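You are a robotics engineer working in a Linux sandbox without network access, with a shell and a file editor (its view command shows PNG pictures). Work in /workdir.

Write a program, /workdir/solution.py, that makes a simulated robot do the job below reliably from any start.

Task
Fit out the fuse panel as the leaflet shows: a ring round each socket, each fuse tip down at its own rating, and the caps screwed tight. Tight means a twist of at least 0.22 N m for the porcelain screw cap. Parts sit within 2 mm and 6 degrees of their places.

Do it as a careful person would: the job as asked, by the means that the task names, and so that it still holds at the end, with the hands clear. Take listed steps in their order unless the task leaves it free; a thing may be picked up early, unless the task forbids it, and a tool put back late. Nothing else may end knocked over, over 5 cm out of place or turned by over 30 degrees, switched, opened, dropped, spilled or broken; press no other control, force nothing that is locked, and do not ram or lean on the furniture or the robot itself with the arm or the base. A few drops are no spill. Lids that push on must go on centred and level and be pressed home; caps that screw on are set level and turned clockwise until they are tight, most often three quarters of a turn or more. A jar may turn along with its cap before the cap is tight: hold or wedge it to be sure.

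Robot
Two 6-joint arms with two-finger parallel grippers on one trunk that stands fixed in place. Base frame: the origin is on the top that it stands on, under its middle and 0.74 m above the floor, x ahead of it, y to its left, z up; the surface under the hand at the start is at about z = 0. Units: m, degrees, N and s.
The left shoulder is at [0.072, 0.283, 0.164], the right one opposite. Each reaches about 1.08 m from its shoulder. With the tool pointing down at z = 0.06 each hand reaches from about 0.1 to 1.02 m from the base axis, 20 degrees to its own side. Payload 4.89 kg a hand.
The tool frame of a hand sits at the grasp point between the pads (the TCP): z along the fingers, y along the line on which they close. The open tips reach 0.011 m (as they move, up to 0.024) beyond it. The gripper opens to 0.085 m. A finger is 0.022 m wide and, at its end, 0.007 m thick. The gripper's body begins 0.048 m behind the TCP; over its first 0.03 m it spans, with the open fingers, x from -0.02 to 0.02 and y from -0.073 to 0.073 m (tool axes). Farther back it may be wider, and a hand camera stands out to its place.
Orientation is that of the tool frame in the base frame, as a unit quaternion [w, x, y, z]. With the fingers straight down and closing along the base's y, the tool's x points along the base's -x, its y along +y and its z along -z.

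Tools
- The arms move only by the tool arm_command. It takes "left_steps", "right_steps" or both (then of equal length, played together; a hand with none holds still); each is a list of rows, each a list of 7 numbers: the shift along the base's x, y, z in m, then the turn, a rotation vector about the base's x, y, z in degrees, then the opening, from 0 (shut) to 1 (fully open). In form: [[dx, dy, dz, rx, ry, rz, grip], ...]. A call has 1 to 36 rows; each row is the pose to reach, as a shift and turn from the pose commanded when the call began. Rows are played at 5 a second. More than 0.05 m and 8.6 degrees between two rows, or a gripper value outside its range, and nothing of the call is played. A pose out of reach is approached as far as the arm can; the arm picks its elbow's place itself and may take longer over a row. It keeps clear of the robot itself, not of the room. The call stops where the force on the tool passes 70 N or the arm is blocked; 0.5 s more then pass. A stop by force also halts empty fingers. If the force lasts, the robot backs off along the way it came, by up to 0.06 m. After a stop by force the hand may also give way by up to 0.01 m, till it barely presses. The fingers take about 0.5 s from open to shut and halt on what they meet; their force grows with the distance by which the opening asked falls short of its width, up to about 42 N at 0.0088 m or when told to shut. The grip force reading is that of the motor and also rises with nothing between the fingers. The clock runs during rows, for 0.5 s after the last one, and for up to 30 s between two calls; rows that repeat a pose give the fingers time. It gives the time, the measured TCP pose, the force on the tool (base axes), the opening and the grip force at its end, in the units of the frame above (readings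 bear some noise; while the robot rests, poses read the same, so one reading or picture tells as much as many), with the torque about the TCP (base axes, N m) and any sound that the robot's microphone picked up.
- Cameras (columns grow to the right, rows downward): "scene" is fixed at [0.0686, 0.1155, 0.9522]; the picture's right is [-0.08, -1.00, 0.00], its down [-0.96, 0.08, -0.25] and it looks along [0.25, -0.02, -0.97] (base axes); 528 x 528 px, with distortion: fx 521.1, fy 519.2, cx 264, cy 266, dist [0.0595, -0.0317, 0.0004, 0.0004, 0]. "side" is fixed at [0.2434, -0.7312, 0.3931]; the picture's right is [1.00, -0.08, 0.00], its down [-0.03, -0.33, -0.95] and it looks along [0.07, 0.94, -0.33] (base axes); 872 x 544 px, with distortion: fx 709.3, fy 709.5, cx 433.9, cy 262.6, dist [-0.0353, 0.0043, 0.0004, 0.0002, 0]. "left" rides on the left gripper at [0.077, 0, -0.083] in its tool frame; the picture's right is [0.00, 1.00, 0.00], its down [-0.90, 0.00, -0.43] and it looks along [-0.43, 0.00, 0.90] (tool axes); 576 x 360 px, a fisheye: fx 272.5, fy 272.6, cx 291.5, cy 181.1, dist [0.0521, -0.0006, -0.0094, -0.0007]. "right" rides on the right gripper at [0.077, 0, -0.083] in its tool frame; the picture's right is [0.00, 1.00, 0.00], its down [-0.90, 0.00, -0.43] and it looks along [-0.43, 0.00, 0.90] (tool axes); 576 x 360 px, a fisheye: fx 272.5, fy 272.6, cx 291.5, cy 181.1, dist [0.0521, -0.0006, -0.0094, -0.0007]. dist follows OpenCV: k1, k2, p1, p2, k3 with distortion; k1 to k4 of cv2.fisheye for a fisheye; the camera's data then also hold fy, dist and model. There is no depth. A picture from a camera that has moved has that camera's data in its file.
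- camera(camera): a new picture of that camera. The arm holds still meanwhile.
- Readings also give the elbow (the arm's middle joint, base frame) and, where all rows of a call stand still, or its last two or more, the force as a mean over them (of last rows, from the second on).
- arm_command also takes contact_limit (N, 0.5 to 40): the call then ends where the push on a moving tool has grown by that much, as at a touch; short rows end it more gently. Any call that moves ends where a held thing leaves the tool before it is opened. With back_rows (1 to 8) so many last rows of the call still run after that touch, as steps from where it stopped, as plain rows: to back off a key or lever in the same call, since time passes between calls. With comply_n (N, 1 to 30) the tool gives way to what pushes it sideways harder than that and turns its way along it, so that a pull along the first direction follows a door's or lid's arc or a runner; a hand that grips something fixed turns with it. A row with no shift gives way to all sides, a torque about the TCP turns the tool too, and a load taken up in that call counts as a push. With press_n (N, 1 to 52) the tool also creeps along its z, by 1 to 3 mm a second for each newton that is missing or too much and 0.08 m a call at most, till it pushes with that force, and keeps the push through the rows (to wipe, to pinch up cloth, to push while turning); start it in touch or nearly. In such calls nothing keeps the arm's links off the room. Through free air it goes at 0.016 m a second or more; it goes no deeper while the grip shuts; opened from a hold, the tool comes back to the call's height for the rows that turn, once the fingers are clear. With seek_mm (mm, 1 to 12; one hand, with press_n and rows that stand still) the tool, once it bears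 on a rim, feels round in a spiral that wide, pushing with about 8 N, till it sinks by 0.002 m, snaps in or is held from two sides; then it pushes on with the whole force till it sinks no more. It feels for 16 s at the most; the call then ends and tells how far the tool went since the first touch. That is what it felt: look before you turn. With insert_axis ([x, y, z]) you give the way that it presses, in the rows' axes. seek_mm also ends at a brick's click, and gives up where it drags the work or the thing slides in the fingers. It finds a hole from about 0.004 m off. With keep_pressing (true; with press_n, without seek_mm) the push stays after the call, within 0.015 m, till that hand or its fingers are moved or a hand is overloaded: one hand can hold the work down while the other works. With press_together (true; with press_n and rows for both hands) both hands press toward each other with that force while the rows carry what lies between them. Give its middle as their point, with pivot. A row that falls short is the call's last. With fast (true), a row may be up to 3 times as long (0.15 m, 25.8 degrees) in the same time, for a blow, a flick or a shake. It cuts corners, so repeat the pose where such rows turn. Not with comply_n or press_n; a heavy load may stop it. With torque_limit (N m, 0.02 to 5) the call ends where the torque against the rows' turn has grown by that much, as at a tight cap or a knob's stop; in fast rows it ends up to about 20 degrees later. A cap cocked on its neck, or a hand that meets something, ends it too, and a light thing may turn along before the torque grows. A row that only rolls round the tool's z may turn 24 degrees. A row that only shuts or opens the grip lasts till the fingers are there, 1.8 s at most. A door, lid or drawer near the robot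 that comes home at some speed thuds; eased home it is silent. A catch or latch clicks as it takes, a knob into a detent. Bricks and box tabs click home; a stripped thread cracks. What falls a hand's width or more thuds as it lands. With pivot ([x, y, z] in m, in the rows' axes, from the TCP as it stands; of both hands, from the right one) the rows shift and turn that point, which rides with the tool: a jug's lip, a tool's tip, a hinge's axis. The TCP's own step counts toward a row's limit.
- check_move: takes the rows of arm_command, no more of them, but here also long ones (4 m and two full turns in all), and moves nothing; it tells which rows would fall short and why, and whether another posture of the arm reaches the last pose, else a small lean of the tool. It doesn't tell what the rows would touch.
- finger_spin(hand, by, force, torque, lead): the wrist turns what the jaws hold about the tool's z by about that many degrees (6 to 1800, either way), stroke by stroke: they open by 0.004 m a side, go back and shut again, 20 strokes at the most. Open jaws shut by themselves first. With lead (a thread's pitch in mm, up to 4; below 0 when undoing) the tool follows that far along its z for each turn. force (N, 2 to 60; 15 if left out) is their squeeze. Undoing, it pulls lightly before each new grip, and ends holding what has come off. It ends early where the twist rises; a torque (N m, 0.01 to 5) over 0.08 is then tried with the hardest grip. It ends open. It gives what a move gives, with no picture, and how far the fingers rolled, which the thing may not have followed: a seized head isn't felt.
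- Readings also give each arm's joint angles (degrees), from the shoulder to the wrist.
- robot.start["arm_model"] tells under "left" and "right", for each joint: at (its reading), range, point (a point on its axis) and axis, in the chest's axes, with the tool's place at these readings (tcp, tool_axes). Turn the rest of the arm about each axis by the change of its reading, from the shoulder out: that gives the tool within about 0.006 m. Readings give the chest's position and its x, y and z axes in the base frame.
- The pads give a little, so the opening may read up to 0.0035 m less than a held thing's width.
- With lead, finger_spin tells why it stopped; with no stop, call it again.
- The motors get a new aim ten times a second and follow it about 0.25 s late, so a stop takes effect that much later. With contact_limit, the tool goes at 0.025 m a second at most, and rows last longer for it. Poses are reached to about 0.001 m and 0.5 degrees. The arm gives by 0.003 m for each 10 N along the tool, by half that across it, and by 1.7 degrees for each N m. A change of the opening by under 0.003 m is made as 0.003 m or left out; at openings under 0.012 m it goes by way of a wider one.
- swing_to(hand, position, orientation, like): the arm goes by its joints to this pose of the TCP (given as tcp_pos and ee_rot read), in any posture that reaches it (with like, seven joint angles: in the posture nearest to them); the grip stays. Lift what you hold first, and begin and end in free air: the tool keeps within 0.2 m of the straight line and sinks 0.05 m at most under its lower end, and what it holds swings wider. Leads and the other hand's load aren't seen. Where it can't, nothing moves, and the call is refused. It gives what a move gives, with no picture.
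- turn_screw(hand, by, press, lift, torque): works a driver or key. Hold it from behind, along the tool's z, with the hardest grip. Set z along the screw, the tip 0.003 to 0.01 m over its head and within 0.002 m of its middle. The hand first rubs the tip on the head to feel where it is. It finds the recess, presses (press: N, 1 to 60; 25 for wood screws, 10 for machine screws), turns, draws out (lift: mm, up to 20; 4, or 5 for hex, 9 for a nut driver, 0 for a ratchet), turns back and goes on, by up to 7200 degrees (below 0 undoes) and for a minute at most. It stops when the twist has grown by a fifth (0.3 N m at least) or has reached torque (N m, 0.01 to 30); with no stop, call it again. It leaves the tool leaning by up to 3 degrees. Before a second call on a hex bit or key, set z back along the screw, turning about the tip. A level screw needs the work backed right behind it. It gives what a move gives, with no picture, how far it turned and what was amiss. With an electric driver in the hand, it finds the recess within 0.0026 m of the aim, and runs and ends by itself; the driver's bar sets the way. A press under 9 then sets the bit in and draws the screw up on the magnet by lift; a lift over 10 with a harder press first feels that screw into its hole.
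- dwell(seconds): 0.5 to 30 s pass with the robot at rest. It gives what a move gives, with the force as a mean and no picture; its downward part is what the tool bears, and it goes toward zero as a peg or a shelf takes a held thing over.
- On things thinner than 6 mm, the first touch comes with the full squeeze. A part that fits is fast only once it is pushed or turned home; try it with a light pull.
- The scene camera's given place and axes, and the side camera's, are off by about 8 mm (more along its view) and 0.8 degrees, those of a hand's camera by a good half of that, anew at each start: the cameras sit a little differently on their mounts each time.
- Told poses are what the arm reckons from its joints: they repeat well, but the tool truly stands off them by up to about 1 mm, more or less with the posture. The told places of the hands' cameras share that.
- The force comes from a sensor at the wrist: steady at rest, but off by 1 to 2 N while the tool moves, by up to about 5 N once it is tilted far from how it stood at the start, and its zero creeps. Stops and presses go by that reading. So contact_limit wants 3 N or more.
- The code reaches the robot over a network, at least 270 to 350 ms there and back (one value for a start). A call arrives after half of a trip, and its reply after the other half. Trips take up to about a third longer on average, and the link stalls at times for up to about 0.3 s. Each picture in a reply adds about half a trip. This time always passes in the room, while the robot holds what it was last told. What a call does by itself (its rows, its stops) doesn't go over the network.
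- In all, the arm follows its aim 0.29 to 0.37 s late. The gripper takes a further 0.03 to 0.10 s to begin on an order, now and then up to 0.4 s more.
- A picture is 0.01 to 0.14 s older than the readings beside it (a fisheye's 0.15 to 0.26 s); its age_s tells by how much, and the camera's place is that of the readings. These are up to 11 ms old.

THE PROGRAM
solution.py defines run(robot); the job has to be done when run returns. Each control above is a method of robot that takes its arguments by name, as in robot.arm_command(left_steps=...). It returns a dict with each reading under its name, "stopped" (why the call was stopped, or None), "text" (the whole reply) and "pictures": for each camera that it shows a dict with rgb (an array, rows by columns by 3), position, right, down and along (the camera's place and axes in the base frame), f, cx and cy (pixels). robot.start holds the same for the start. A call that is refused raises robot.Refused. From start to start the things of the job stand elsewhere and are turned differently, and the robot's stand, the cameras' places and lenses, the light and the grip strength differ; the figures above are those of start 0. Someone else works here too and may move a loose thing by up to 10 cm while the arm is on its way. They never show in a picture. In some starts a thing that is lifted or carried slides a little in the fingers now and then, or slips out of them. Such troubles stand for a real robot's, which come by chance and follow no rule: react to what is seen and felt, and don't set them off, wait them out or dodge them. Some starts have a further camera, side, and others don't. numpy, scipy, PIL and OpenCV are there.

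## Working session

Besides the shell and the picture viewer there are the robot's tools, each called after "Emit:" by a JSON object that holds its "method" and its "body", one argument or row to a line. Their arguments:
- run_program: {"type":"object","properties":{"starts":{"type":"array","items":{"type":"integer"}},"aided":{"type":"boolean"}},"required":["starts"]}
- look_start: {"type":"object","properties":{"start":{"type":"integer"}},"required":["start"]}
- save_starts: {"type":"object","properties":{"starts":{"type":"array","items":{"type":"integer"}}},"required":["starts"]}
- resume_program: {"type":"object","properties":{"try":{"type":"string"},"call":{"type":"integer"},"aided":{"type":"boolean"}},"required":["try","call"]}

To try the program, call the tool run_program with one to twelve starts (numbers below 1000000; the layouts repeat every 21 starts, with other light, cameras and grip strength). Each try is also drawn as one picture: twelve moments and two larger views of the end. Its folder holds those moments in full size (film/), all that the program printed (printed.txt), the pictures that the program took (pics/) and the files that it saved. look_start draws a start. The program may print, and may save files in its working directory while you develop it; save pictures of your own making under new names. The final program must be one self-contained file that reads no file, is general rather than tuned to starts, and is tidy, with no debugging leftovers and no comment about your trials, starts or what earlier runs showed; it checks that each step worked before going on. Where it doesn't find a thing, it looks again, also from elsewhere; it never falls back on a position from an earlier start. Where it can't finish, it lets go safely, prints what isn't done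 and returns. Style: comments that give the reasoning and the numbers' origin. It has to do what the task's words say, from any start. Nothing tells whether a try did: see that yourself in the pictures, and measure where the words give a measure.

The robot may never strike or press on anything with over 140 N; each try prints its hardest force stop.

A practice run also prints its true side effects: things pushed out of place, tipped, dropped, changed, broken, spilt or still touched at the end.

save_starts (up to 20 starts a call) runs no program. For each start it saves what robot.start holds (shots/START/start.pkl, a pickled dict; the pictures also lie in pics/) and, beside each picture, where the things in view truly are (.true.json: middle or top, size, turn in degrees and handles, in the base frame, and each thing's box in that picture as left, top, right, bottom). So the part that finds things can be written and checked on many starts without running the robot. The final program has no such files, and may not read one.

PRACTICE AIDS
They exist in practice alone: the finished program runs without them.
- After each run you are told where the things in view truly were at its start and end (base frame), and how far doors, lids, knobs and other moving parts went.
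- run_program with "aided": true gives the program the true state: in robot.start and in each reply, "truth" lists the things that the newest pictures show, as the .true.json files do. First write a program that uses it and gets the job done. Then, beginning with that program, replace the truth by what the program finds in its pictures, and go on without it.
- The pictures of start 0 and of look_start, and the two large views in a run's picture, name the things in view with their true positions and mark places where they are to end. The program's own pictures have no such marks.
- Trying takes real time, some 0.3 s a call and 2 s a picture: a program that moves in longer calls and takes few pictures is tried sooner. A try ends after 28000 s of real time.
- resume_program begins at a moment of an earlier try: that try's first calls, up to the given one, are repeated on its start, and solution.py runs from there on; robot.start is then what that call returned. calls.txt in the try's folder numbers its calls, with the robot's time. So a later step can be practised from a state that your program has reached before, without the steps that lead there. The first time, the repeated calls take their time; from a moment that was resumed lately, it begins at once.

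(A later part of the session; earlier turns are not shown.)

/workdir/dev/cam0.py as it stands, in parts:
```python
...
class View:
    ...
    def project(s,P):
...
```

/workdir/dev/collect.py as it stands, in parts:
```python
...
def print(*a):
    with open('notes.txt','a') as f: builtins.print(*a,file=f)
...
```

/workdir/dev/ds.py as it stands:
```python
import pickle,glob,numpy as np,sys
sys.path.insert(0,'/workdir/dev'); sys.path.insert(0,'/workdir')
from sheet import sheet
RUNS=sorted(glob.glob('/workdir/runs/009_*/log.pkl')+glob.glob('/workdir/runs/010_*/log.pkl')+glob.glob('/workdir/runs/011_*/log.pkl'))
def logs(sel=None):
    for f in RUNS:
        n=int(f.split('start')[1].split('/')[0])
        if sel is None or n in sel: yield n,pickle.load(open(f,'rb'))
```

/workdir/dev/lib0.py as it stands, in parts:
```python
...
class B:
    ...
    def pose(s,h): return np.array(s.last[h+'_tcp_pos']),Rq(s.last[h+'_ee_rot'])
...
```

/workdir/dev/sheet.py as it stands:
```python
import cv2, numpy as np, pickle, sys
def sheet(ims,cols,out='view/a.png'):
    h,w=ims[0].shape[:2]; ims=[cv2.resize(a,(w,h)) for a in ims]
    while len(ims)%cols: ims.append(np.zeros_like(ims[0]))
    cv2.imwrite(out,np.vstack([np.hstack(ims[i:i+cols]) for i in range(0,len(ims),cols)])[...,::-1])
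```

View /workdir/view/a.png

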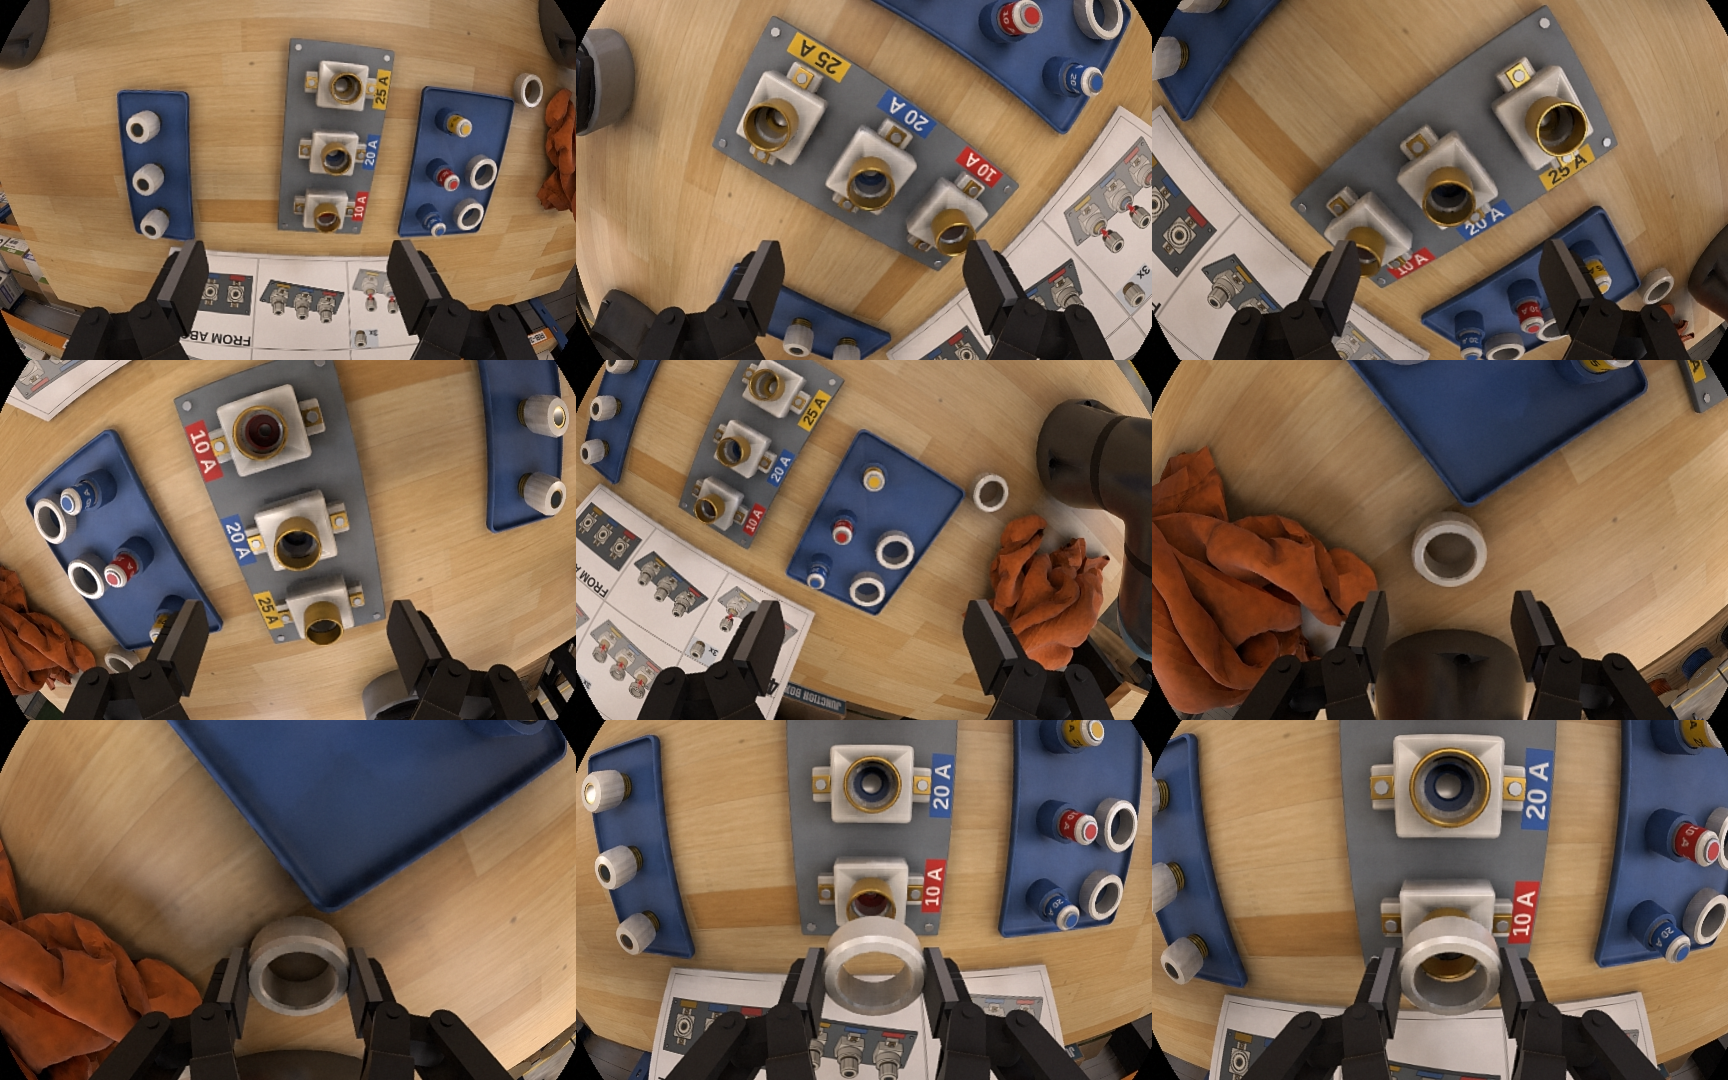

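```bash
cd /workdir && head -12 runs/011_start45/notes.txt; echo; grep -h "down" runs/01[01]*/notes.txt | awk '{print}' | grep True | head -40
```

```text
porcelain ring grip 0.0476 44.6 [0.1852 0.3285 0.0272] [0.186, 0.329, 0.01]
   fine [-0.2  0.3 -0. ]
   down [-0.  -0.1 20.7] [-0.6 -1.1  0.4] True ([0.363, 0.04, 0.063], 1)
   done ([0.361, 0.039, 0.042], 0) 54.2
porcelain ring grip 0.0479 44.8 [0.3116 0.2661 0.0316] [0.312, 0.266, 0.014]
   fine [-0.6 -0.3  0.2]
   down [ 0.5  0.2 -0.1] [0.1 0.1 1.1] True ([0.284, 0.045, 0.042], 0)
   done ([0.284, 0.045, 0.042], 0) 77.1
porcelain ring grip 0.0479 44.4 [0.3806 0.2657 0.0314] [0.381, 0.266, 0.014]
   fine [-0.2  0.2  0.4]
   down [ 0.1 -0.   0. ] [0.1 0.  1.2] True ([0.207, 0.051, 0.042], 0)
   done ([0.207, 0.051, 0.042], 0) 100.1

   down [ 0.3  0.3 -0.3] [ 0.6 -0.1  1.3] True ([0.201, -0.041, 0.042], 0)
   down [-0.1 -0.3 -0.4] [ 0.8 -0.8  1.7] True ([0.267, -0.001, 0.042], 0)
   down [ 0.5 -0.5 -0.3] [ 0.4 -0.4  2. ] True ([0.334, 0.041, 0.042], 0)
   down [-0.2  0.2  0.7] [-0.2  0.6  0.3] True ([0.201, -0.042, 0.05], 1)
   down [0.1 0.4 0.3] [-0.4 -0.2  1.4] True ([0.267, 0.0, 0.049], 1)
   down [0.3 0.3 0.4] [0.2 0.2 1.9] True ([0.334, 0.042, 0.049], 0)
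   down [-0.1 -0.3  2.6] [ 0.   1.1 -0.1] True ([0.201, -0.042, 0.074], 1)
   down [-0.1  0.6  2.5] [0.3 1.  0. ] True ([0.267, 0.0, 0.074], 2)
   down [-0.3  0.1 -0.5] [-0.2 -0.2 -0.2] True ([0.333, 0.041, 0.072], 0)
   down [ 0.2  0.7 -0.1] [0.  0.4 1. ] True ([0.355, -0.074, 0.042], 0)
   down [ 0.4  0.1 -0.2] [-0.3  0.5  0.9] True ([0.294, -0.026, 0.042], 0)
   down [ 0.1 -0.4 19.7] [-0.5  0.2 -0.6] True ([0.232, 0.022, 0.062], 0)
   down [ 0.1  0.2 -0.3] [-0.4  0.1  1. ] True ([0.355, -0.073, 0.048], 0)
   down [-0.3  0.1 -0.1] [-0.2  0.4  0.8] True ([0.294, -0.026, 0.048], 0)
   down [ 0.2 -0.1  1.4] [-0.6  0.  -0.3] True ([0.232, 0.022, 0.049], 0)
   down [0.1 0.  1.8] [-0.3  0.4  1.1] True ([0.356, -0.075, 0.074], 1)
   down [-0.4 -0.4 -0.2] [-0.3  0.1  1.1] True ([0.294, -0.026, 0.072], 0)
   down [-0.1 -0.5  1.3] [-2.2 -0.1 -0.8] True ([0.233, 0.021, 0.074], 0)
   down [ 0.4  0.4 -0.2] [1.1 0.2 0.6] True ([0.216, -0.025, 0.042], 0)
   down [ 0.4  0.  -0.3] [0.1 0.1 1.1] True ([0.294, -0.027, 0.042], 0)
   down [-0.3  0.2 -0.1] [ 0.7 -0.3  0.4] True ([0.372, -0.028, 0.042], 0)
   down [-0.3  0.1 -0.1] [ 1.3 -0.4  1.2] True ([0.216, -0.026, 0.048], 1)
   down [ 0.3  0.5 -0.1] [ 0.8 -0.2  1.1] True ([0.294, -0.027, 0.048], 1)
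   down [ 0.4 -0.  -0. ] [ 0.8 -0.6  1.5] True ([0.373, -0.029, 0.048], 0)
   down [ 0.3 -0.4 -0.7] [0.5 0.1 0.8] True ([0.216, -0.025, 0.072], 0)
   down [ 0.1 -0.4 -0.8] [0.1 0.2 0.9] True ([0.294, -0.026, 0.072], 0)
   down [ 0.1 -0.   2.2] [ 0.2 -0.5  0.6] True ([0.372, -0.026, 0.075], 3)
   down [ 0.4  0.1 -0.1] [0.9 0.1 0.5] True ([0.204, -0.084, 0.042], 0)
   down [ 0.3 -0.2 -0.2] [ 0.8 -0.3  0.8] True ([0.28, -0.069, 0.042], 0)
   down [ 0.2  0.5 -0.1] [0.2 0.5 1. ] True ([0.357, -0.053, 0.042], 0)
   down [ 0.5  0.1 -0. ] [ 0.3 -0.1  0.8] True ([0.204, -0.084, 0.048], 0)
   down [-0.6 -0.2  0.4] [ 0.7 -0.2  0.9] True ([0.28, -0.069, 0.048], 1)
   down [0.5 0.2 0.4] [0.9 0.4 0.4] True ([0.357, -0.054, 0.048], 1)
   down [ 0.4 -0.3 -0.3] [ 0.3 -0.4  0. ] True ([0.204, -0.084, 0.072], 0)
   down [ 0.   0.4 -0.3] [ 1.  -0.5  0.7] True ([0.28, -0.069, 0.072], 0)
   down [ 0.1  0.2 -0.4] [ 0.7 -0.3  0.6] True ([0.357, -0.053, 0.072], 0)
   down [ 0.3  0.  -0.1] [ 0.4 -0.1  1.2] True ([0.317, 0.048, 0.042], 0)
   down [ 0.2  0.1 -0.2] [0.2 0.  0.5] True ([0.293, -0.026, 0.042], 0)
   down [ 0.2 -0.  -0.2] [0.1 0.1 0.9] True ([0.269, -0.1, 0.042], 0)
   down [-0.1 -0.3 -0.5] [ 0.5 -0.1  1. ] True ([0.317, 0.048, 0.048], 1)
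```

```bash
cd /workdir && python -c "
import sys; sys.path.insert(0,'dev')
from ds import *
ims=[]
for n,L in logs():
    ims.append(L[0]['pic']['rgb']); print(n,end=' ')
sheet([a for a in ims[:16]],4)
"
```

```text
20 1 10 13 15 2 8 45 46 47 48 49 51 53 54 56 58 59 60 
```

View /workdir/view/a.png

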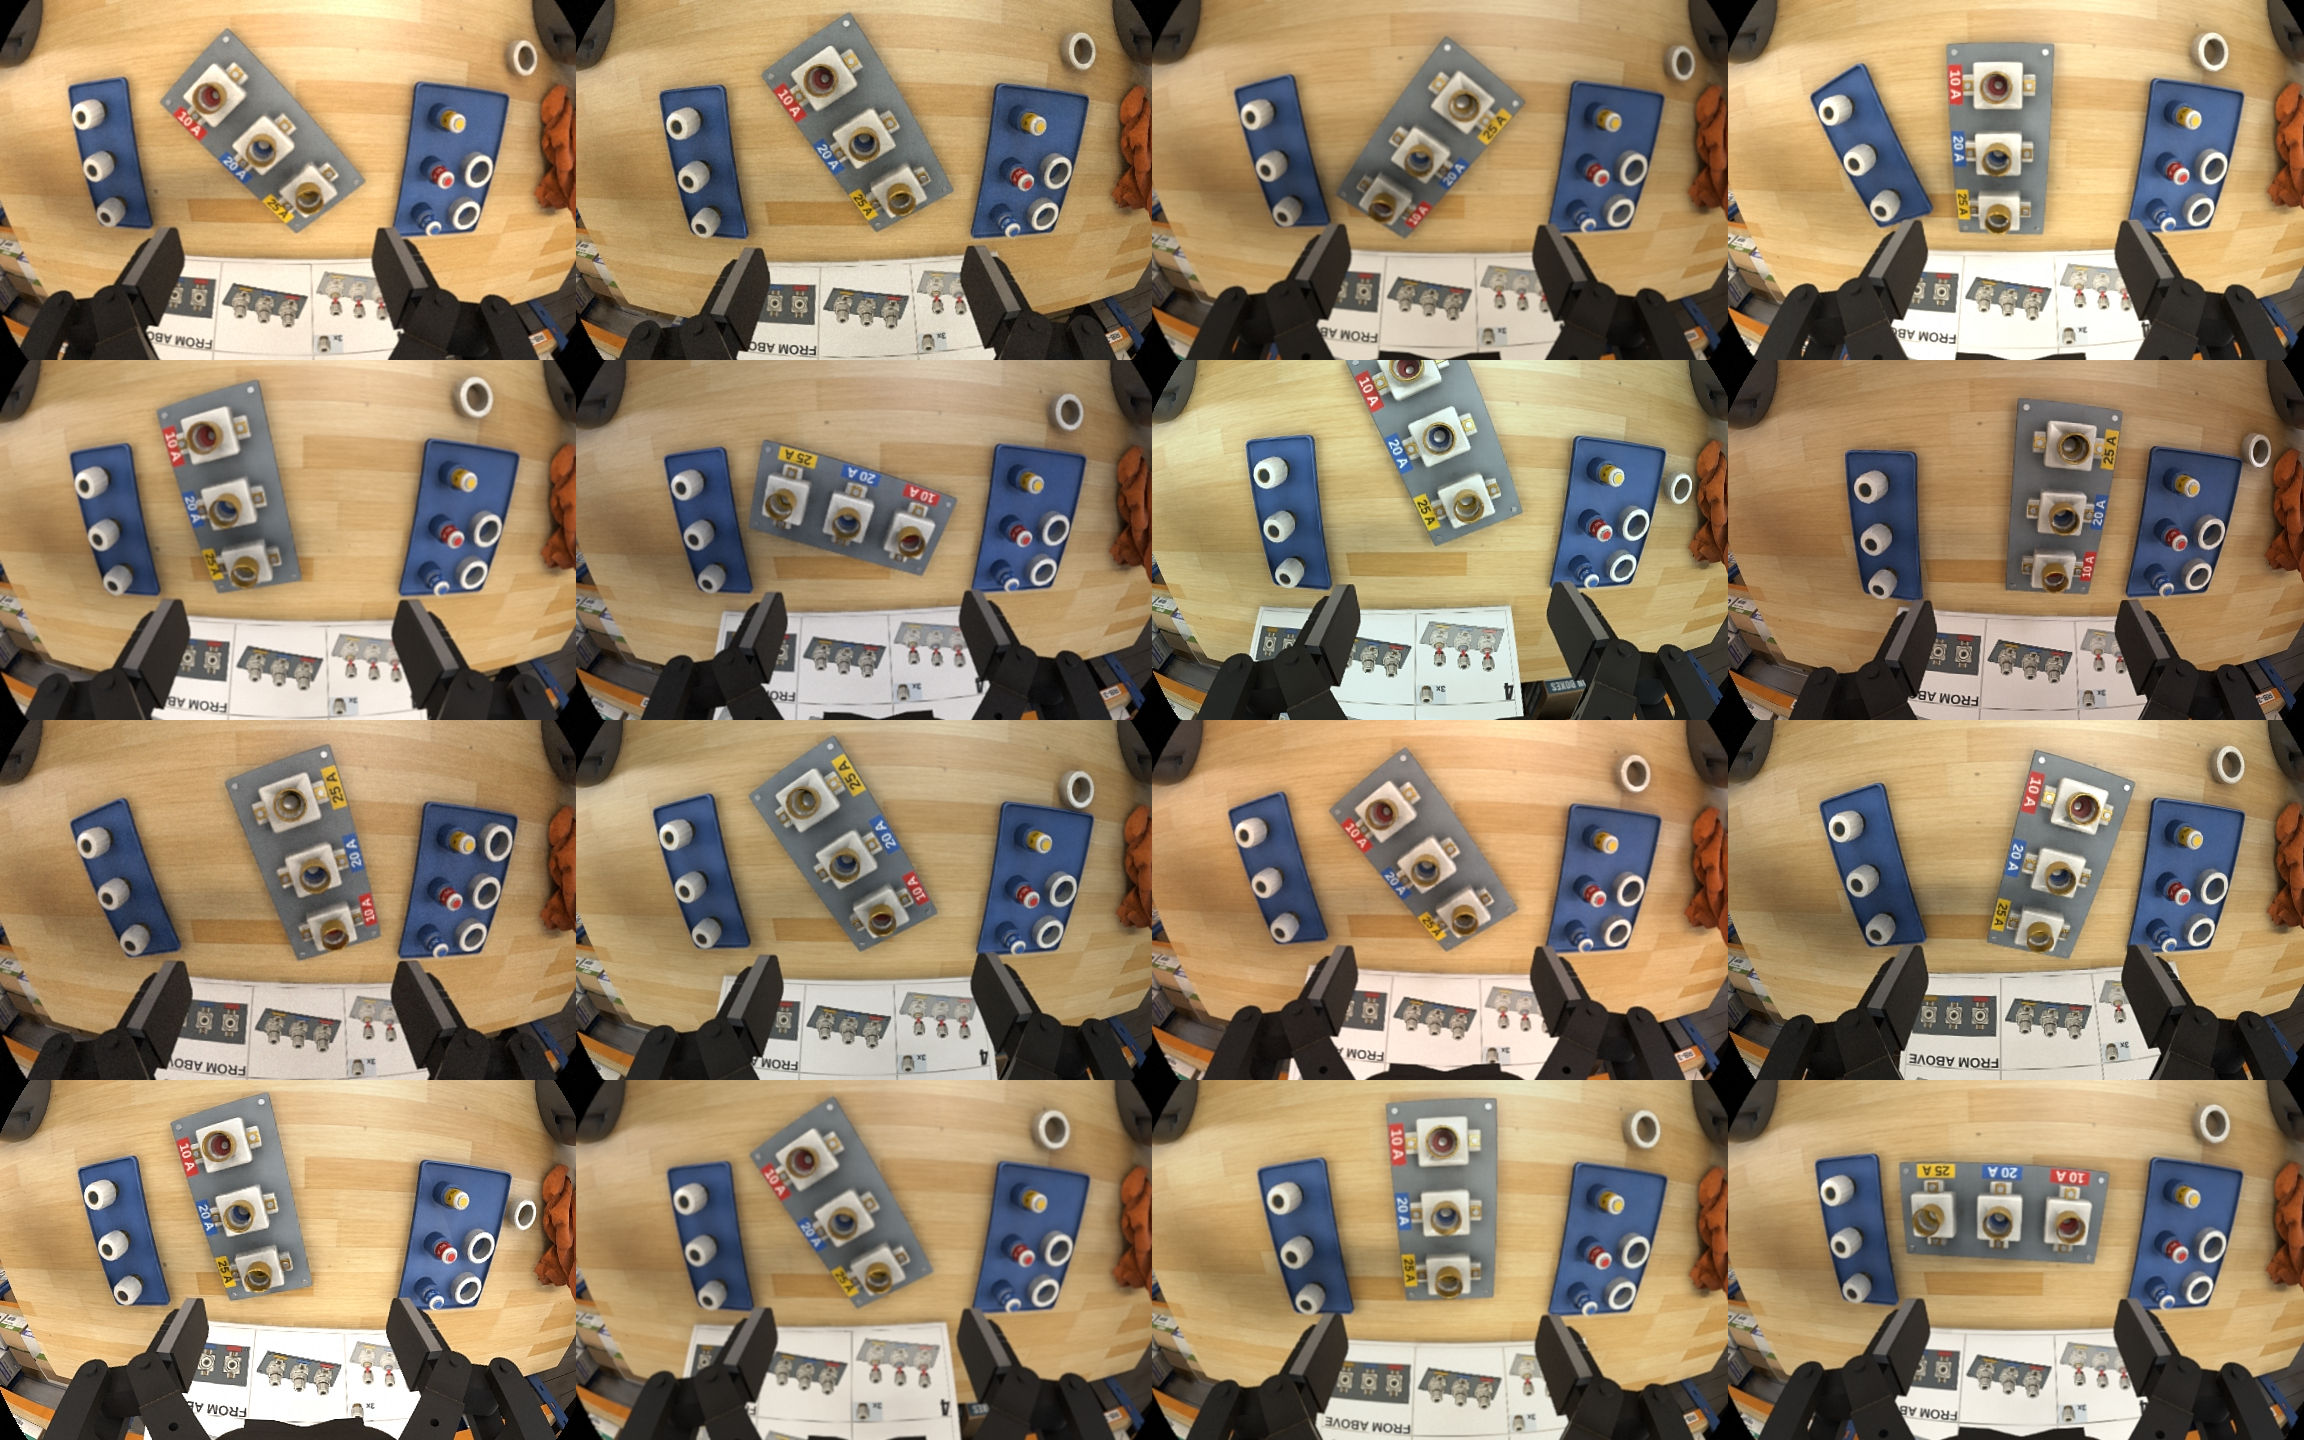

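```bash
cd /workdir && cat > /tmp/a.py <<'E'
import sys; sys.path.insert(0,'dev')
from ds import *
from cam0 import *
ims=[]
for n,L in logs([45,13]):
    e=L[0] if n==13 else L[1]; v=View(e['pic']); t=[t for t in e['truth'] if t['name']=='fuse panel'][0]
    res=.00025; gx=np.arange(-.14,.14,res); gy=np.arange(.07,-.07,-res); X,Y=np.meshgrid(gx,gy); a=np.radians(t['yaw'])
    P=np.stack([t['centre'][0]+X*np.cos(a)-Y*np.sin(a),t['centre'][1]+X*np.sin(a)+Y*np.cos(a),X*0+.008],-1); uv=v.project(P).astype(np.float32)
    im=cv2.remap(v.rgb,uv[...,0],uv[...,1],cv2.INTER_CUBIC)
    for k in range(-14,15): cv2.line(im,(int((k*.01+.14)/res),0),(int((k*.01+.14)/res),15 if k%5 else 30),(0,255,0))
    for k in range(-7,8): cv2.line(im,(0,int((.07-k*.01)/res)),(15 if k%5 else 30,int((.07-k*.01)/res)),(0,255,0))
    ims.append(im)
sheet(ims,1)
E
python /tmp/a.py
```

```text
(no output)
```

View /workdir/view/a.png

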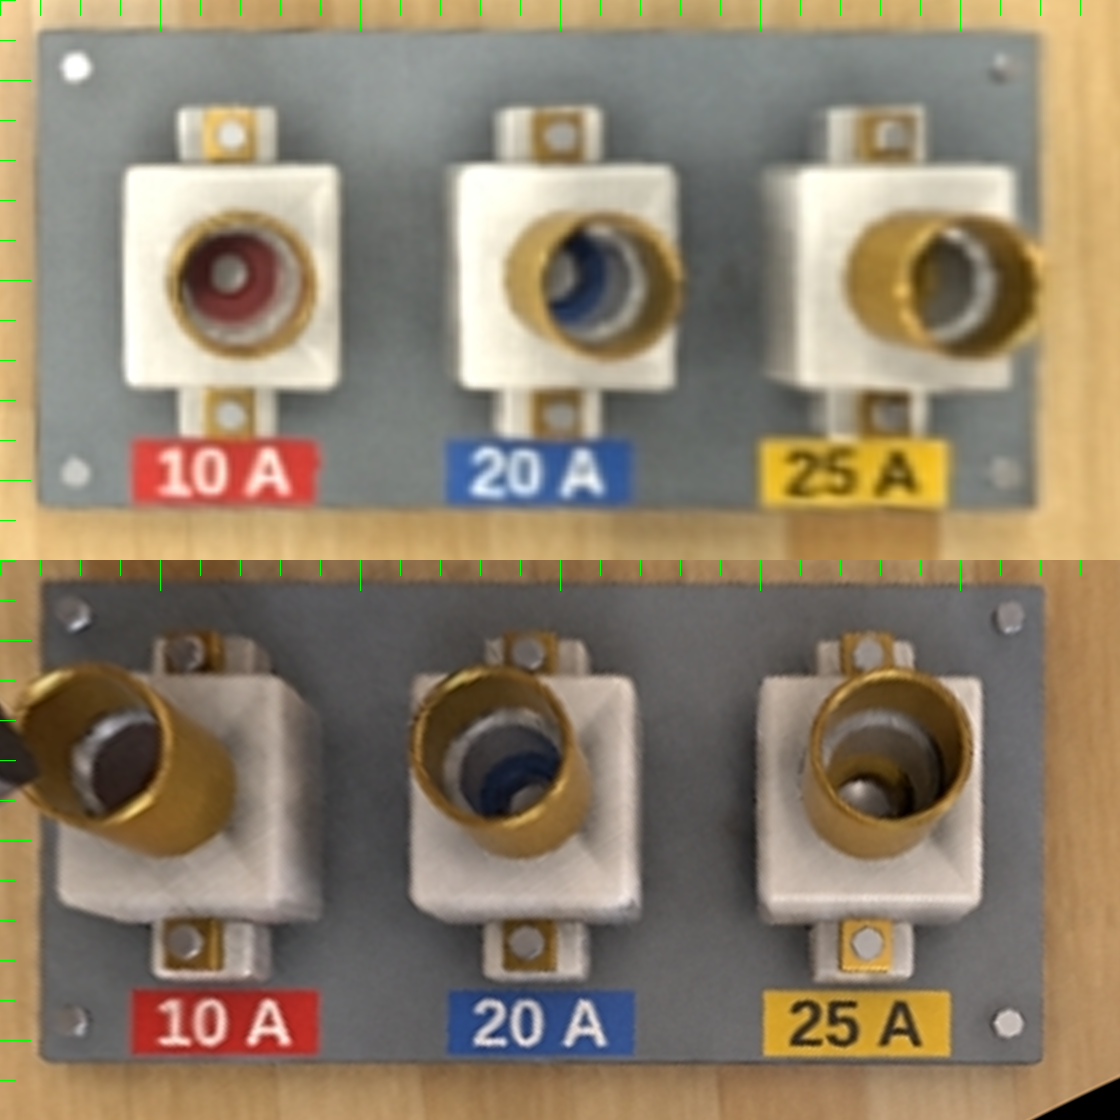

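```bash
cd /workdir && cat > dev/see.py <<'E'
import cv2
import numpy as np
from scipy.spatial.transform import Rotation

UP = np.array([0., 0., 1.])
PLATE = np.array([.125, .060]); PLATE_Z = .008
SOCKET_X = (-.078, 0., .078)
LABEL = np.array([.023, .008]); LABEL_Y = -.050
BLOCK_R, BLOCK_Z = .024, .032
SLEEVE_R, SLEEVE_Z = .0154, .054

def turn(v):
    return Rotation.from_rotvec(v).as_matrix()

class View:
    def __init__(self, picture, tcp, tool, gap, mount=np.zeros(6)):
        self.rgb = picture['rgb'].astype(np.float32)
        self.told_place = np.array(picture['position'], float)
        u, _, v = np.linalg.svd(np.array([picture[k] for k in ('right', 'down', 'along')], float).T)
        self.told_axes = u @ v
        self.f = np.array([picture['f'], picture['fy']])
        self.c = np.array([picture['cx'], picture['cy']])
        self.dist = picture['dist']
        self.tcp, self.tool, self.gap = tcp, tool, gap
        self.set_mount(mount)

    def set_mount(self, mount):
        self.mount = np.array(mount)
        self.place = self.told_place + self.told_axes @ mount[:3]
        self.axes = self.told_axes @ turn(mount[3:])

    def project(self, points):
        q = (points - self.place) @ self.axes
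        r = np.hypot(q[..., 0], q[..., 1]) + 1e-12
        t = np.arctan2(r, q[..., 2])
        bent = t * np.polyval([*self.dist[3::-1], 1], np.minimum(t, 1.3) ** 2)
        return q[..., :2] * (bent / r)[..., None] * self.f + self.c

    def sees(self, points):
        uv = self.project(points)
        h, w = self.rgb.shape[:2]
        ok = (uv > 3).all(-1) & (uv < [w - 4, h - 4]).all(-1) & (np.linalg.norm((uv - self.c) / self.f, axis=-1) < 1.08)
        # where the line of sight passes the fingers' front face (tool x = 0.012)
        eye = (self.place - self.tcp) @ self.tool
        p = (points - self.tcp) @ self.tool
        ray = p - eye
        for face in (.013, -.013):
            s = (face - eye[0]) / np.minimum(ray[..., 0], -1e-9)
            hit = eye + ray * s[..., None]
            side = np.abs(hit[..., 1]) - self.gap / 2
            finger = (hit[..., 2] < .027) & (side > -.002) & (side < .012 + np.maximum(0, .005 - hit[..., 2]) * 1.2)
            ok &= ~((s < 1) & (finger | (hit[..., 2] < -.035)))
        return ok

def sample(image, uv):
    uv = uv.astype(np.float32)
    return cv2.remap(image, uv[..., 0], uv[..., 1], cv2.INTER_LINEAR, borderMode=cv2.BORDER_REPLICATE)

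def flat(view, centre, half, step, z):
    gx, gy = (c + np.arange(-round(h / step), round(h / step) + 1) * step for c, h in zip(centre, half))
    P = np.stack([*np.meshgrid(gx, gy), np.full((len(gy), len(gx)), z)], -1)
    return sample(view.rgb, view.project(P)), view.sees(P), P

def chroma(rgb, grey=1.):
    c = rgb / grey
    return (c.max(-1) - c.min(-1)) / (c.max(-1) + 12 / np.mean(grey))

def circle(r, z, n=48, centre=(0, 0)):
    a = np.arange(n) * 2 * np.pi / n
    out = np.stack([np.cos(a), np.sin(a), 0 * a], -1)
    return out * r + [*centre, z], out

def box(half, z, centre=(0, 0), step=.004, corner=.002):
    pts, outs = [], []
    for k in (0, 1):
        n = max(4, int(2 * half[1 - k] / step))
        for s in (-1, 1):
            out = np.zeros((n, 3)); out[:, k] = s
            p = out * half[k] + [*centre, z]
            p[:, 1 - k] += np.linspace(-1, 1, n) * (half[1 - k] - corner)
            pts.append(p); outs.append(out)
    return np.vstack(pts), np.vstack(outs)

def silhouette(shape, foot, eye):
    pts, out = shape
    pts = pts.copy()
    pts[((eye - pts) * out).sum(1) > 0, 2] = foot
    return pts, out

def panel_outline(eye, stack=0, sleeves=True):
    edges = [(*silhouette(box(PLATE, PLATE_Z, step=.006, corner=.004), 0, eye), 1, 0)]
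    for x in SOCKET_X:
        edges.append((*box(LABEL, PLATE_Z, (x, LABEL_Y), .003), -1, 1))
        if sleeves: edges.append((*silhouette(circle(SLEEVE_R, SLEEVE_Z, 32, (x, 0)), BLOCK_Z, eye), -1, 2))
    pts = np.vstack([e[0] for e in edges]); out = np.vstack([e[1] for e in edges])
    sign = np.concatenate([np.full(len(e[0]), e[2]) for e in edges]); group = np.concatenate([np.full(len(e[0]), e[3]) for e in edges])
    ok = np.ones(len(pts), bool)
    for z, hx, hy in [(.018, .014, .041), (.02, .026, .026), (BLOCK_Z, .026, .026), (.042, .017, .017), (SLEEVE_Z, .017, .017)] + [(.052, .025, .025), (.066, .012, .012)][:stack]:
        q = pts + (eye - pts) * ((z - pts[:, 2]) / (eye[2] - pts[:, 2]))[:, None]
        ok &= ~((group < 2) & (np.abs(q[:, :1] - SOCKET_X).min(1) < hx) & (np.abs(q[:, 1]) < hy))
    return pts[ok], out[ok], sign[ok], group[ok]

def pose_of(x):
    return x[:3], turn(x[3:6])

def align(views, channels, outline, pose, sigma, mount_sigma, reaches, floor=.03, dbg=None):
    """pose: x y z rotvec."""
    x0 = np.concatenate([pose, views[0].mount, np.zeros(4)])
    prior = np.concatenate([sigma, mount_sigma, np.full(4, .7)])
    free = np.flatnonzero(prior)
    x = x0.copy()
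    def pixels(x, view, pts):
        view.set_mount(x[6:12])
        return view.project(pts @ turn(x[3:6]).T + x[:3])
    for reach in reaches:
        A, b, total = [], [], 0
        steps = np.arange(-reach - 1, reach + 1.01, .25)
        for view, channel in zip(views, channels):
            view.set_mount(x[6:12]); R = turn(x[3:6])
            pts, out, sign, group = outline((view.place - x[:3]) @ R)
            ok = view.sees(pts @ R.T + x[:3])
            if not ok.any(): continue
            pts, out, sign, group = pts[ok], out[ok], sign[ok], group[ok]
            uv = pixels(x, view, pts)
            along = pixels(x, view, pts + 1e-4 * np.cross(UP, out)) - uv
            along /= np.linalg.norm(along, axis=1, keepdims=True)
            normal = along[:, ::-1] * [1, -1]
            normal *= np.sign(((pixels(x, view, pts + 1e-4 * out) - uv) * normal).sum(1))[:, None]
            at = uv[:, None] + normal[:, None] * (steps + x[12 + group][:, None])[..., None]
            profile = sum(sample(channel, at + k * along[:, None]) for k in (-1, 0, 1)) / 3
            slope = (profile[:, 8:] - profile[:, :-8]) * sign[:, None]
            best = slope.argmax(1); peak = slope.max(1)
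            w = np.maximum(slope - .7 * peak[:, None], 0) * (np.abs(np.arange(slope.shape[1]) - best[:, None]) <= 5) + 1e-12
            off = (w * steps[4:-4]).sum(1) / w.sum(1)
            good = (peak > floor) & (best > 0) & (best < slope.shape[1] - 1)
            J = np.zeros((len(pts), len(x)))
            for k in free[free < 12]:
                dx = x.copy(); dx[k] += 1e-5
                J[:, k] = ((pixels(dx, view, pts) - uv) * normal).sum(1) / 1e-5
            J[np.arange(len(pts)), 12 + group] = 1
            A.append(J[good][:, free]); b.append(off[good]); total += len(pts)
            if dbg is not None and reach == reaches[-1]: dbg.append((view, uv, normal, off, good, group, pts))
        if not A: return x, 0., 0
        A, b = np.vstack(A), np.concatenate(b)
        d = np.zeros(len(free))
        for scale in np.geomspace(reach, max(.4, reach / 6), 6):
            w = 1 / (1 + ((A @ d - b) / scale) ** 2) ** 2
            H = A.T @ (A * w[:, None]) / 1.0 + np.diag(prior[free] ** -2.)
            d = np.linalg.solve(H, A.T @ (w * b) - (x - x0)[free] / prior[free] ** 2)
        x[free] += d
    for view in views: view.set_mount(x[6:12])
    n = int((np.abs(A @ d - b) < .7).sum())
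    return x, n / max(total, 1), n

def spot_panel(view, centre=(.27, 0), half=(.26, .3)):
    step = .0025
    rgb, ok, P = flat(view, centre, half, step, PLATE_Z)
    c = cv2.GaussianBlur(chroma(rgb), (0, 0), .7)
    c = np.clip(c, .1, .45); 
    c = ((c - .28) * ok).astype(np.float32)
    n = 60
    gx, gy = np.meshgrid(*[np.arange(-n, n + 1) * step] * 2)
    best = (-1,)
    for yaw in np.radians(np.arange(0, 360, 3)):
        u, v = gx * np.cos(yaw) + gy * np.sin(yaw), gy * np.cos(yaw) - gx * np.sin(yaw)
        beyond = np.maximum(np.abs(u) - PLATE[0], np.abs(v) - PLATE[1])
        du = np.abs(u[..., None] - SOCKET_X).min(-1)
        label = (du < LABEL[0]) & (np.abs(v - LABEL_Y) < LABEL[1])
        plate = (beyond < 0) & (beyond > -.02) & ~label
        rim = (beyond > 0) & (beyond < .012)
        t = (label / label.sum() * .4 + rim / rim.sum() * .6 - plate / plate.sum()).astype(np.float32)
        score = cv2.filter2D(c, -1, t, borderType=cv2.BORDER_CONSTANT)
        k = np.unravel_index(score.argmax(), score.shape)
        if score[k] > best[0]: best = (score[k], P[k], yaw)
    return best
E
cat > /tmp/a.py <<'E'
import sys,time; sys.path.insert(0,'dev')
from ds import *
from see import *
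for n,L in logs():
  for e in L:
    if e['tag']!='survey' or abs(e['pos'][1])>.1: continue
    v=View(e['pic'],e['pos'],e['R'],e['gap']); t=[t for t in e['truth'] if t['name']=='fuse panel'][0]
    t0=time.time(); s,p,y=spot_panel(v)
    print(n,e['side'],round(float(s),3),np.round((p[:2]-t['centre'][:2])*1000),round((np.degrees(y)-t['yaw']+180)%360-180),round(time.time()-t0,2),end=' | ')
  print()
E
python /tmp/a.py
```

```text
20 right 0.255 [-1. -8.] 0 0.76 | 20 left 0.261 [ 2. -1.] 0 0.72 | 
1 right 0.225 [ 6. -5.] 1 0.7 | 1 left 0.238 [-5. -2.] 1 0.69 | 
10 right 0.236 [-1. -2.] -1 0.53 | 10 left 0.246 [-4. -4.] -1 0.65 | 
13 right 0.26 [-6.  2.] 1 0.55 | 13 left 0.235 [ 6. -3.] 1 0.54 | 
15 right 0.195 [ 0. -3.] 1 0.66 | 15 left 0.244 [5. 4.] 1 0.65 | 
2 right 0.228 [2. 3.] 0 0.67 | 2 left 0.238 [-3. -4.] 0 0.66 | 
8 right 0.164 [-4.  1.] 1 0.67 | 8 left 0.185 [ 1. -4.] 1 0.64 | 
45 right 0.246 [6. 3.] 1 0.65 | 45 left 0.234 [4. 0.] 1 0.57 | 
46 right 0.203 [2. 0.] -1 0.62 | 46 left 0.225 [-0.  0.] -1 0.63 | 
47 right 0.223 [3. 6.] -1 0.61 | 47 left 0.244 [ 6. -9.] -1 0.62 | 
48 right 0.242 [0. 2.] 1 0.61 | 48 left 0.259 [0. 5.] 1 0.52 | 
49 right 0.213 [-4.  4.] -1 0.47 | 49 left 0.171 [3. 2.] -1 0.47 | 
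51 right 0.24 [-5.  2.] -1 0.45 | 51 left 0.221 [-2. -8.] -1 0.48 | 
53 right 0.244 [-3.  3.] 0 0.45 | 53 left 0.209 [ 5. -5.] 0 0.45 | 
54 right 0.228 [ 3. -0.] 0 0.45 | 54 left 0.24 [-5. -0.] 0 0.46 | 
56 right 0.244 [-7.  3.] 0 0.47 | 56 left 0.25 [ 1. -7.] 0 0.47 | 
58 right 0.229 [ 3. -5.] 0 0.62 | 58 left 0.217 [5. 1.] 0 0.46 | 
59 right 0.241 [5. 1.] 0 0.53 | 59 left 0.22 [-5.  1.] 0 0.51 | 
60 right 0.249 [-10.  -8.] 1 0.47 | 60 left 0.234 [ 5. -8.] 1 0.48 | 
```

```bash
cd /workdir && cat > dev/cal.py <<'E'
import sys,time; sys.path.insert(0,'dev')
from ds import *
from see import *
def panel_channel(v,pose):
    pts=np.array([[x,y,PLATE_Z] for x in np.linspace(-.1,.1,21) for y in (.048,.054)]+[[x,y,PLATE_Z] for x in (-.039,.039,-.115,.115) for y in np.linspace(-.04,.04,9)])@turn(pose[3:]).T+pose[:3]
    ok=v.sees(pts); g=np.median(sample(v.rgb,v.project(pts)[None])[0][ok],0) if ok.sum()>5 else np.full(3,100.)
    return chroma(cv2.GaussianBlur(v.rgb,(0,0),.6),g/g.mean())
MS=np.array([.004,.004,.006,.01,.01,.01])
def calibrate(es,stack,sleeves=True,dbg=None):
    vs=[View(e['pic'],e['pos'],e['R'],e['gap']) for e in es]
    s,p,y=spot_panel(vs[0]); pose=np.array([p[0],p[1],0,0,0,y])
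    ch=[panel_channel(v,pose) for v in vs]
    x,frac,n=align(vs,ch,lambda eye:panel_outline(eye,stack,sleeves),pose,[.02,.02,0,0,0,.1],MS,[20,14,9,6,4,3,3],dbg=dbg)
    return x,frac,n,vs
if __name__=='__main__':
  out={}
  for n,L in logs():
   for side in('right','left'):
    es=[e for e in L if e['side']==side][:4]; t=[t for t in es[0]['truth'] if t['name']=='fuse panel'][0]
    t0=time.time(); x,frac,k,vs=calibrate(es,0 if side=='right' else 2)
    x2=calibrate(es,0 if side=='right' else 2,False)[0]
    out[n,side]=x
    print(n,side[0],round(frac,2),k,np.round((x[:2]-t['centre'][:2])*1000,1),round((np.degrees(x[5])-t['yaw']+180)%360-180,1),np.round(x[6:9]*1000,1),np.round(np.degrees(x[9:12]),2),np.round(x[12:15],2),'|',np.round((x2-x)[[0,1,6,7,8]]*1000,1),np.round(np.degrees(x2-x)[9:12],2))
  pickle.dump(out,open('dev/cal.pkl','wb'))
E
python dev/cal.py
```

```text
20 r 0.73 869 [0.2 1.1] 0.4 [5.2 1.9 4.5] [ 0.48  0.64 -0.31] [-0.49  0.42  0.15] | [-0.2 -0.   0.6 -1.   0.6] [-0.2  -0.21  0.41]
20 l 0.65 715 [ 1.9 -1.1] 0.2 [-0.1 -2.2 -1.7] [-0.52 -0.1  -0.24] [-0.84  0.24  0.38] | [-0.  -0.1  0.1  0.2 -0.1] [ 0.05 -0.01 -0.07]
1 r 0.76 886 [0.6 1.1] 0.0 [ 0.1 -6.2  8.2] [0.08 0.75 0.38] [-0.41  0.39  0.22] | [-0.  -0.1  0.2 -1.   0.5] [-0.18 -0.05  0.02]
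1 l 0.65 709 [ 0.2 -0.6] 0.2 [-0.4  4.1  3.9] [ 0.    0.2  -0.03] [-0.68  0.27  0.63] | [0.  0.  0.1 0.  0.1] [ 0.02 -0.02  0.03]
10 r 0.75 840 [ 0.9 -1.3] 0.6 [ 0.4  1.8 -0.4] [ 0.03  0.19 -0.48] [-0.62  0.39  0.12] | [ 0.1 -0.1 -0.  -0.7  0.4] [-0.13  0.    0.04]
10 l 0.66 754 [-1.5 -0.3] 1.0 [1.2 0.  0.7] [-0.27  0.65 -0.64] [-0.51  0.34  0.42] | [-0.  -0.  -0.1  0.   0.1] [0.01 0.03 0.01]
13 r 0.78 913 [-1.3  0.6] -0.2 [0.9 4.2 3.5] [ 0.13 -0.5  -0.  ] [-0.36  0.34  0.15] | [-0.1 -0.   0.3 -0.8  0.3] [-0.15 -0.1   0.15]
13 l 0.56 651 [0.5 0.8] 0.1 [ 0.1 -6.9  5. ] [-0.09  0.41  0.2 ] [-0.7   0.36 -2.53] | [ 0.   0.  -0.  -0.1  0.1] [-0.02 -0.    0.05]
15 r 0.7 809 [ 1.8 -0.5] 0.5 [ 1.3 -2.3 13.9] [-0.31 -0.07 -0.3 ] [-0.2   0.41  0.14] | [-0.1 -0.   0.6 -0.7  0.4] [-0.15 -0.17  0.15]
15 l 0.62 708 [-0.3 -0.7] 0.3 [-4.  -2.8 -7.6] [0.11 0.12 0.37] [-0.73  0.3   0.29] | [ 0.1  0.  -0.2  0.2  0.1] [ 0.06  0.05 -0.07]
2 r 0.81 980 [0.6 1.4] 0.2 [-2.9 -3.  -7. ] [-0.34  0.13  0.15] [-0.5   0.35  0.09] | [ 0.1  0.   0.1 -1.   0.8] [-0.17 -0.04  0.18]
2 l 0.69 822 [-0.5 -0.4] 0.1 [0.  1.2 3.1] [0.08 0.68 0.02] [-0.93  0.36  0.38] | [ 0.   0.  -0.1  0.   0.1] [0.02 0.   0.07]
8 r 0.79 864 [ 1.  -0.4] -0.3 [-5.7  1.7  4.1] [-0.58  0.5   0.5 ] [-0.22  0.39  0.3 ] | [ 0.  -0.  -0.2 -0.9  0.4] [-0.15  0.06 -0.1 ]
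8 l 0.63 657 [-0.9 -1.7] -0.3 [-0.  -4.8 12.6] [-0.07  0.42 -0.13] [-0.56  0.28  0.7 ] | [ 0.  -0.   0.5 -0.1  0. ] [ 0.   -0.13  0.09]
45 r 0.75 887 [-1.5 -1.2] -0.3 [-2.8 -5.  -1.3] [ 0.11 -0.09 -0.  ] [-0.37  0.35  0.37] | [ 0.1 -0.  -0.3 -1.2  0.5] [-0.23  0.08 -0.13]
45 l 0.65 756 [-0.4  0.7] -0.3 [-2.1 -5.1  1.8] [-0.16  0.59  0.14] [-0.24  0.36  0.46] | [-0.1  0.  -0.1 -0.3 -0.2] [-0.06  0.03 -0.04]
46 r 0.71 827 [ 0.6 -0.7] 0.3 [-0.3 -2.2 13. ] [ 0.46  0.16 -0.02] [-0.55  0.47  0.32] | [ 0.3  0.  -0.3 -1.2  0.9] [-0.23  0.09 -0.11]
46 l 0.68 775 [-0.4 -0.3] 0.6 [-0.7  0.5  6.1] [ 0.09  0.33 -0.27] [-0.51  0.36  0.73] | [ 0.  -0.  -0.   0.   0.3] [0.03 0.   0.02]
47 r 0.77 942 [2.1 0.6] -0.4 [-3.9 -1.9  5.6] [-0.12 -0.1   0.21] [-0.46  0.43  0.13] | [ 0.1  0.   0.3 -1.   0.8] [-0.17 -0.12  0.37]
47 l 0.59 700 [-0.1 -2. ] -0.6 [ 5.1 -6.5  2.2] [-0.03  0.21  0.52] [-0.79  0.31 -0.1 ] | [0.1 0.  0.3 0.1 0.2] [ 0.02 -0.02 -0.27]
48 r 0.72 852 [-1.4  1.5] 0.4 [ 0.7 -0.1 -7.5] [-0.17 -0.11 -0.12] [-0.41  0.37  0.12] | [-0.1 -0.1  0.2 -0.7  0.4] [-0.12 -0.09  0.25]
48 l 0.62 689 [0.8 1. ] 1.0 [ 0.2 -1.1  3.2] [-0.25 -0.5   0.03] [-0.55  0.17  0.36] | [-0.1 -0.   0.2  0.   0.1] [ 0.01 -0.03 -0.11]
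49 r 0.74 889 [0.4 1.8] -0.6 [-2.6  2.5  8.4] [-0.12  0.14  0.27] [-0.44  0.35  0.2 ] | [-0.   0.   0.2 -0.6  0.6] [-0.09 -0.04 -0.04]
49 l 0.67 784 [ 1.1 -0.3] -0.0 [-4.1 -1.7 -7.5] [-0.25  0.42 -0.09] [-0.81  0.34  0.26] | [-0.   0.   0.  -0.2  0. ] [-0.03  0.    0.01]
51 r 0.78 916 [ 0.2 -0.4] 0.2 [-4.   4.7 -3.4] [ 0.02  0.41 -0.27] [-0.26  0.34  0.18] | [-0.   0.1  0.5 -1.1  0.6] [-0.2  -0.17  0.26]
51 l 0.65 723 [-0.3  1.5] 0.0 [2.6 1.1 8.8] [-0.15  0.52  0.36] [-0.71  0.31  0.25] | [ 0.   0.   0.  -0.1  0.1] [-0.01 -0.01  0.02]
53 r 0.76 890 [-0.8  1.4] 0.4 [ 0.8 -1.7 -1.1] [-0.68 -0.11 -0.25] [-0.5   0.4   0.03] | [-0.  -0.1  0.3 -0.6  0.1] [-0.12 -0.1   0.15]
53 l 0.64 705 [1.7 0.3] 0.6 [ 2.5 -2.2  9.4] [ 0.22 -0.   -0.01] [-0.69  0.24  0.39] | [-0.  -0.   0.1  0.   0.1] [ 0.01 -0.02  0.  ]
54 r 0.77 911 [1.4 0.2] -0.5 [ 2.2 -1.4  4.2] [-0.04 -0.3  -0.17] [-0.48  0.34  0.07] | [-0.1  0.   0.3 -0.5  0.4] [-0.08 -0.07 -0.04]
54 l 0.59 677 [-1.3  0.2] -0.4 [-0.8  2.6  1.5] [-0.04  0.18  0.04] [-0.75  0.35 -4.83] | [ 0.   0.  -0.  -0.1  0.2] [-0.02  0.    0.02]
56 r 0.75 907 [0.7 0.9] -0.5 [0.2 4.3 1.6] [-0.29 -0.39 -0.06] [-0.54  0.32  0.1 ] | [-0.  -0.   0.3 -0.5  0.4] [-0.06 -0.07  0.01]
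56 l 0.68 812 [-1.5 -1. ] 0.4 [ 0.4 -1.5  3.9] [0.16 0.72 0.14] [-1.01  0.3   0.32] | [-0.1 -0.1 -0.   0.1 -0.2] [ 0.01 -0.01  0.04]
58 r 0.74 877 [ 1.4 -1.2] 0.2 [0.6 0.5 0.4] [0.17 0.25 0.19] [-0.53  0.45  0.24] | [ 0.1  0.  -0.5 -1.3  0.8] [-0.25  0.16 -0.37]
58 l 0.6 706 [-0.5  0.9] 0.8 [-0.9 -5.   0. ] [-0.12  0.26 -0.18] [-0.43  0.37 -2.28] | [ 0.  -0.  -0.  -0.1  0.1] [-0.02  0.    0.04]
59 r 0.76 927 [0.9 1.4] 0.1 [ 2.  -3.1 -0.9] [-0.04 -0.11 -0.08] [-0.84  0.36  0.07] | [ 0.  -0.  -0.  -0.5  0.5] [-0.07  0.   -0.01]
59 l 0.67 789 [ 0.7 -1.1] -0.2 [-4.7  3.5 -8.6] [-0.41  0.39 -0.19] [-0.75  0.43  0.19] | [ 0.1 -0.   0.2  0.   0.3] [ 0.01 -0.03 -0.1 ]
60 r 0.69 817 [-1.1 -0.7] -0.1 [ 4.4  6.4 -0. ] [-0.37  0.6   0.08] [-0.13  0.35 -0.06] | [ 0.2  0.1 -0.1 -1.   1.3] [-0.15  0.02 -0.03]
60 l 0.55 655 [0.9 1. ] 0.5 [ 5.4 -1.1 -0.7] [ 0.5   0.61 -0.11] [-0.96  0.24  0.07] | [-0.  -0.   0.2 -0.2  0. ] [-0.04 -0.04 -0.04]
```

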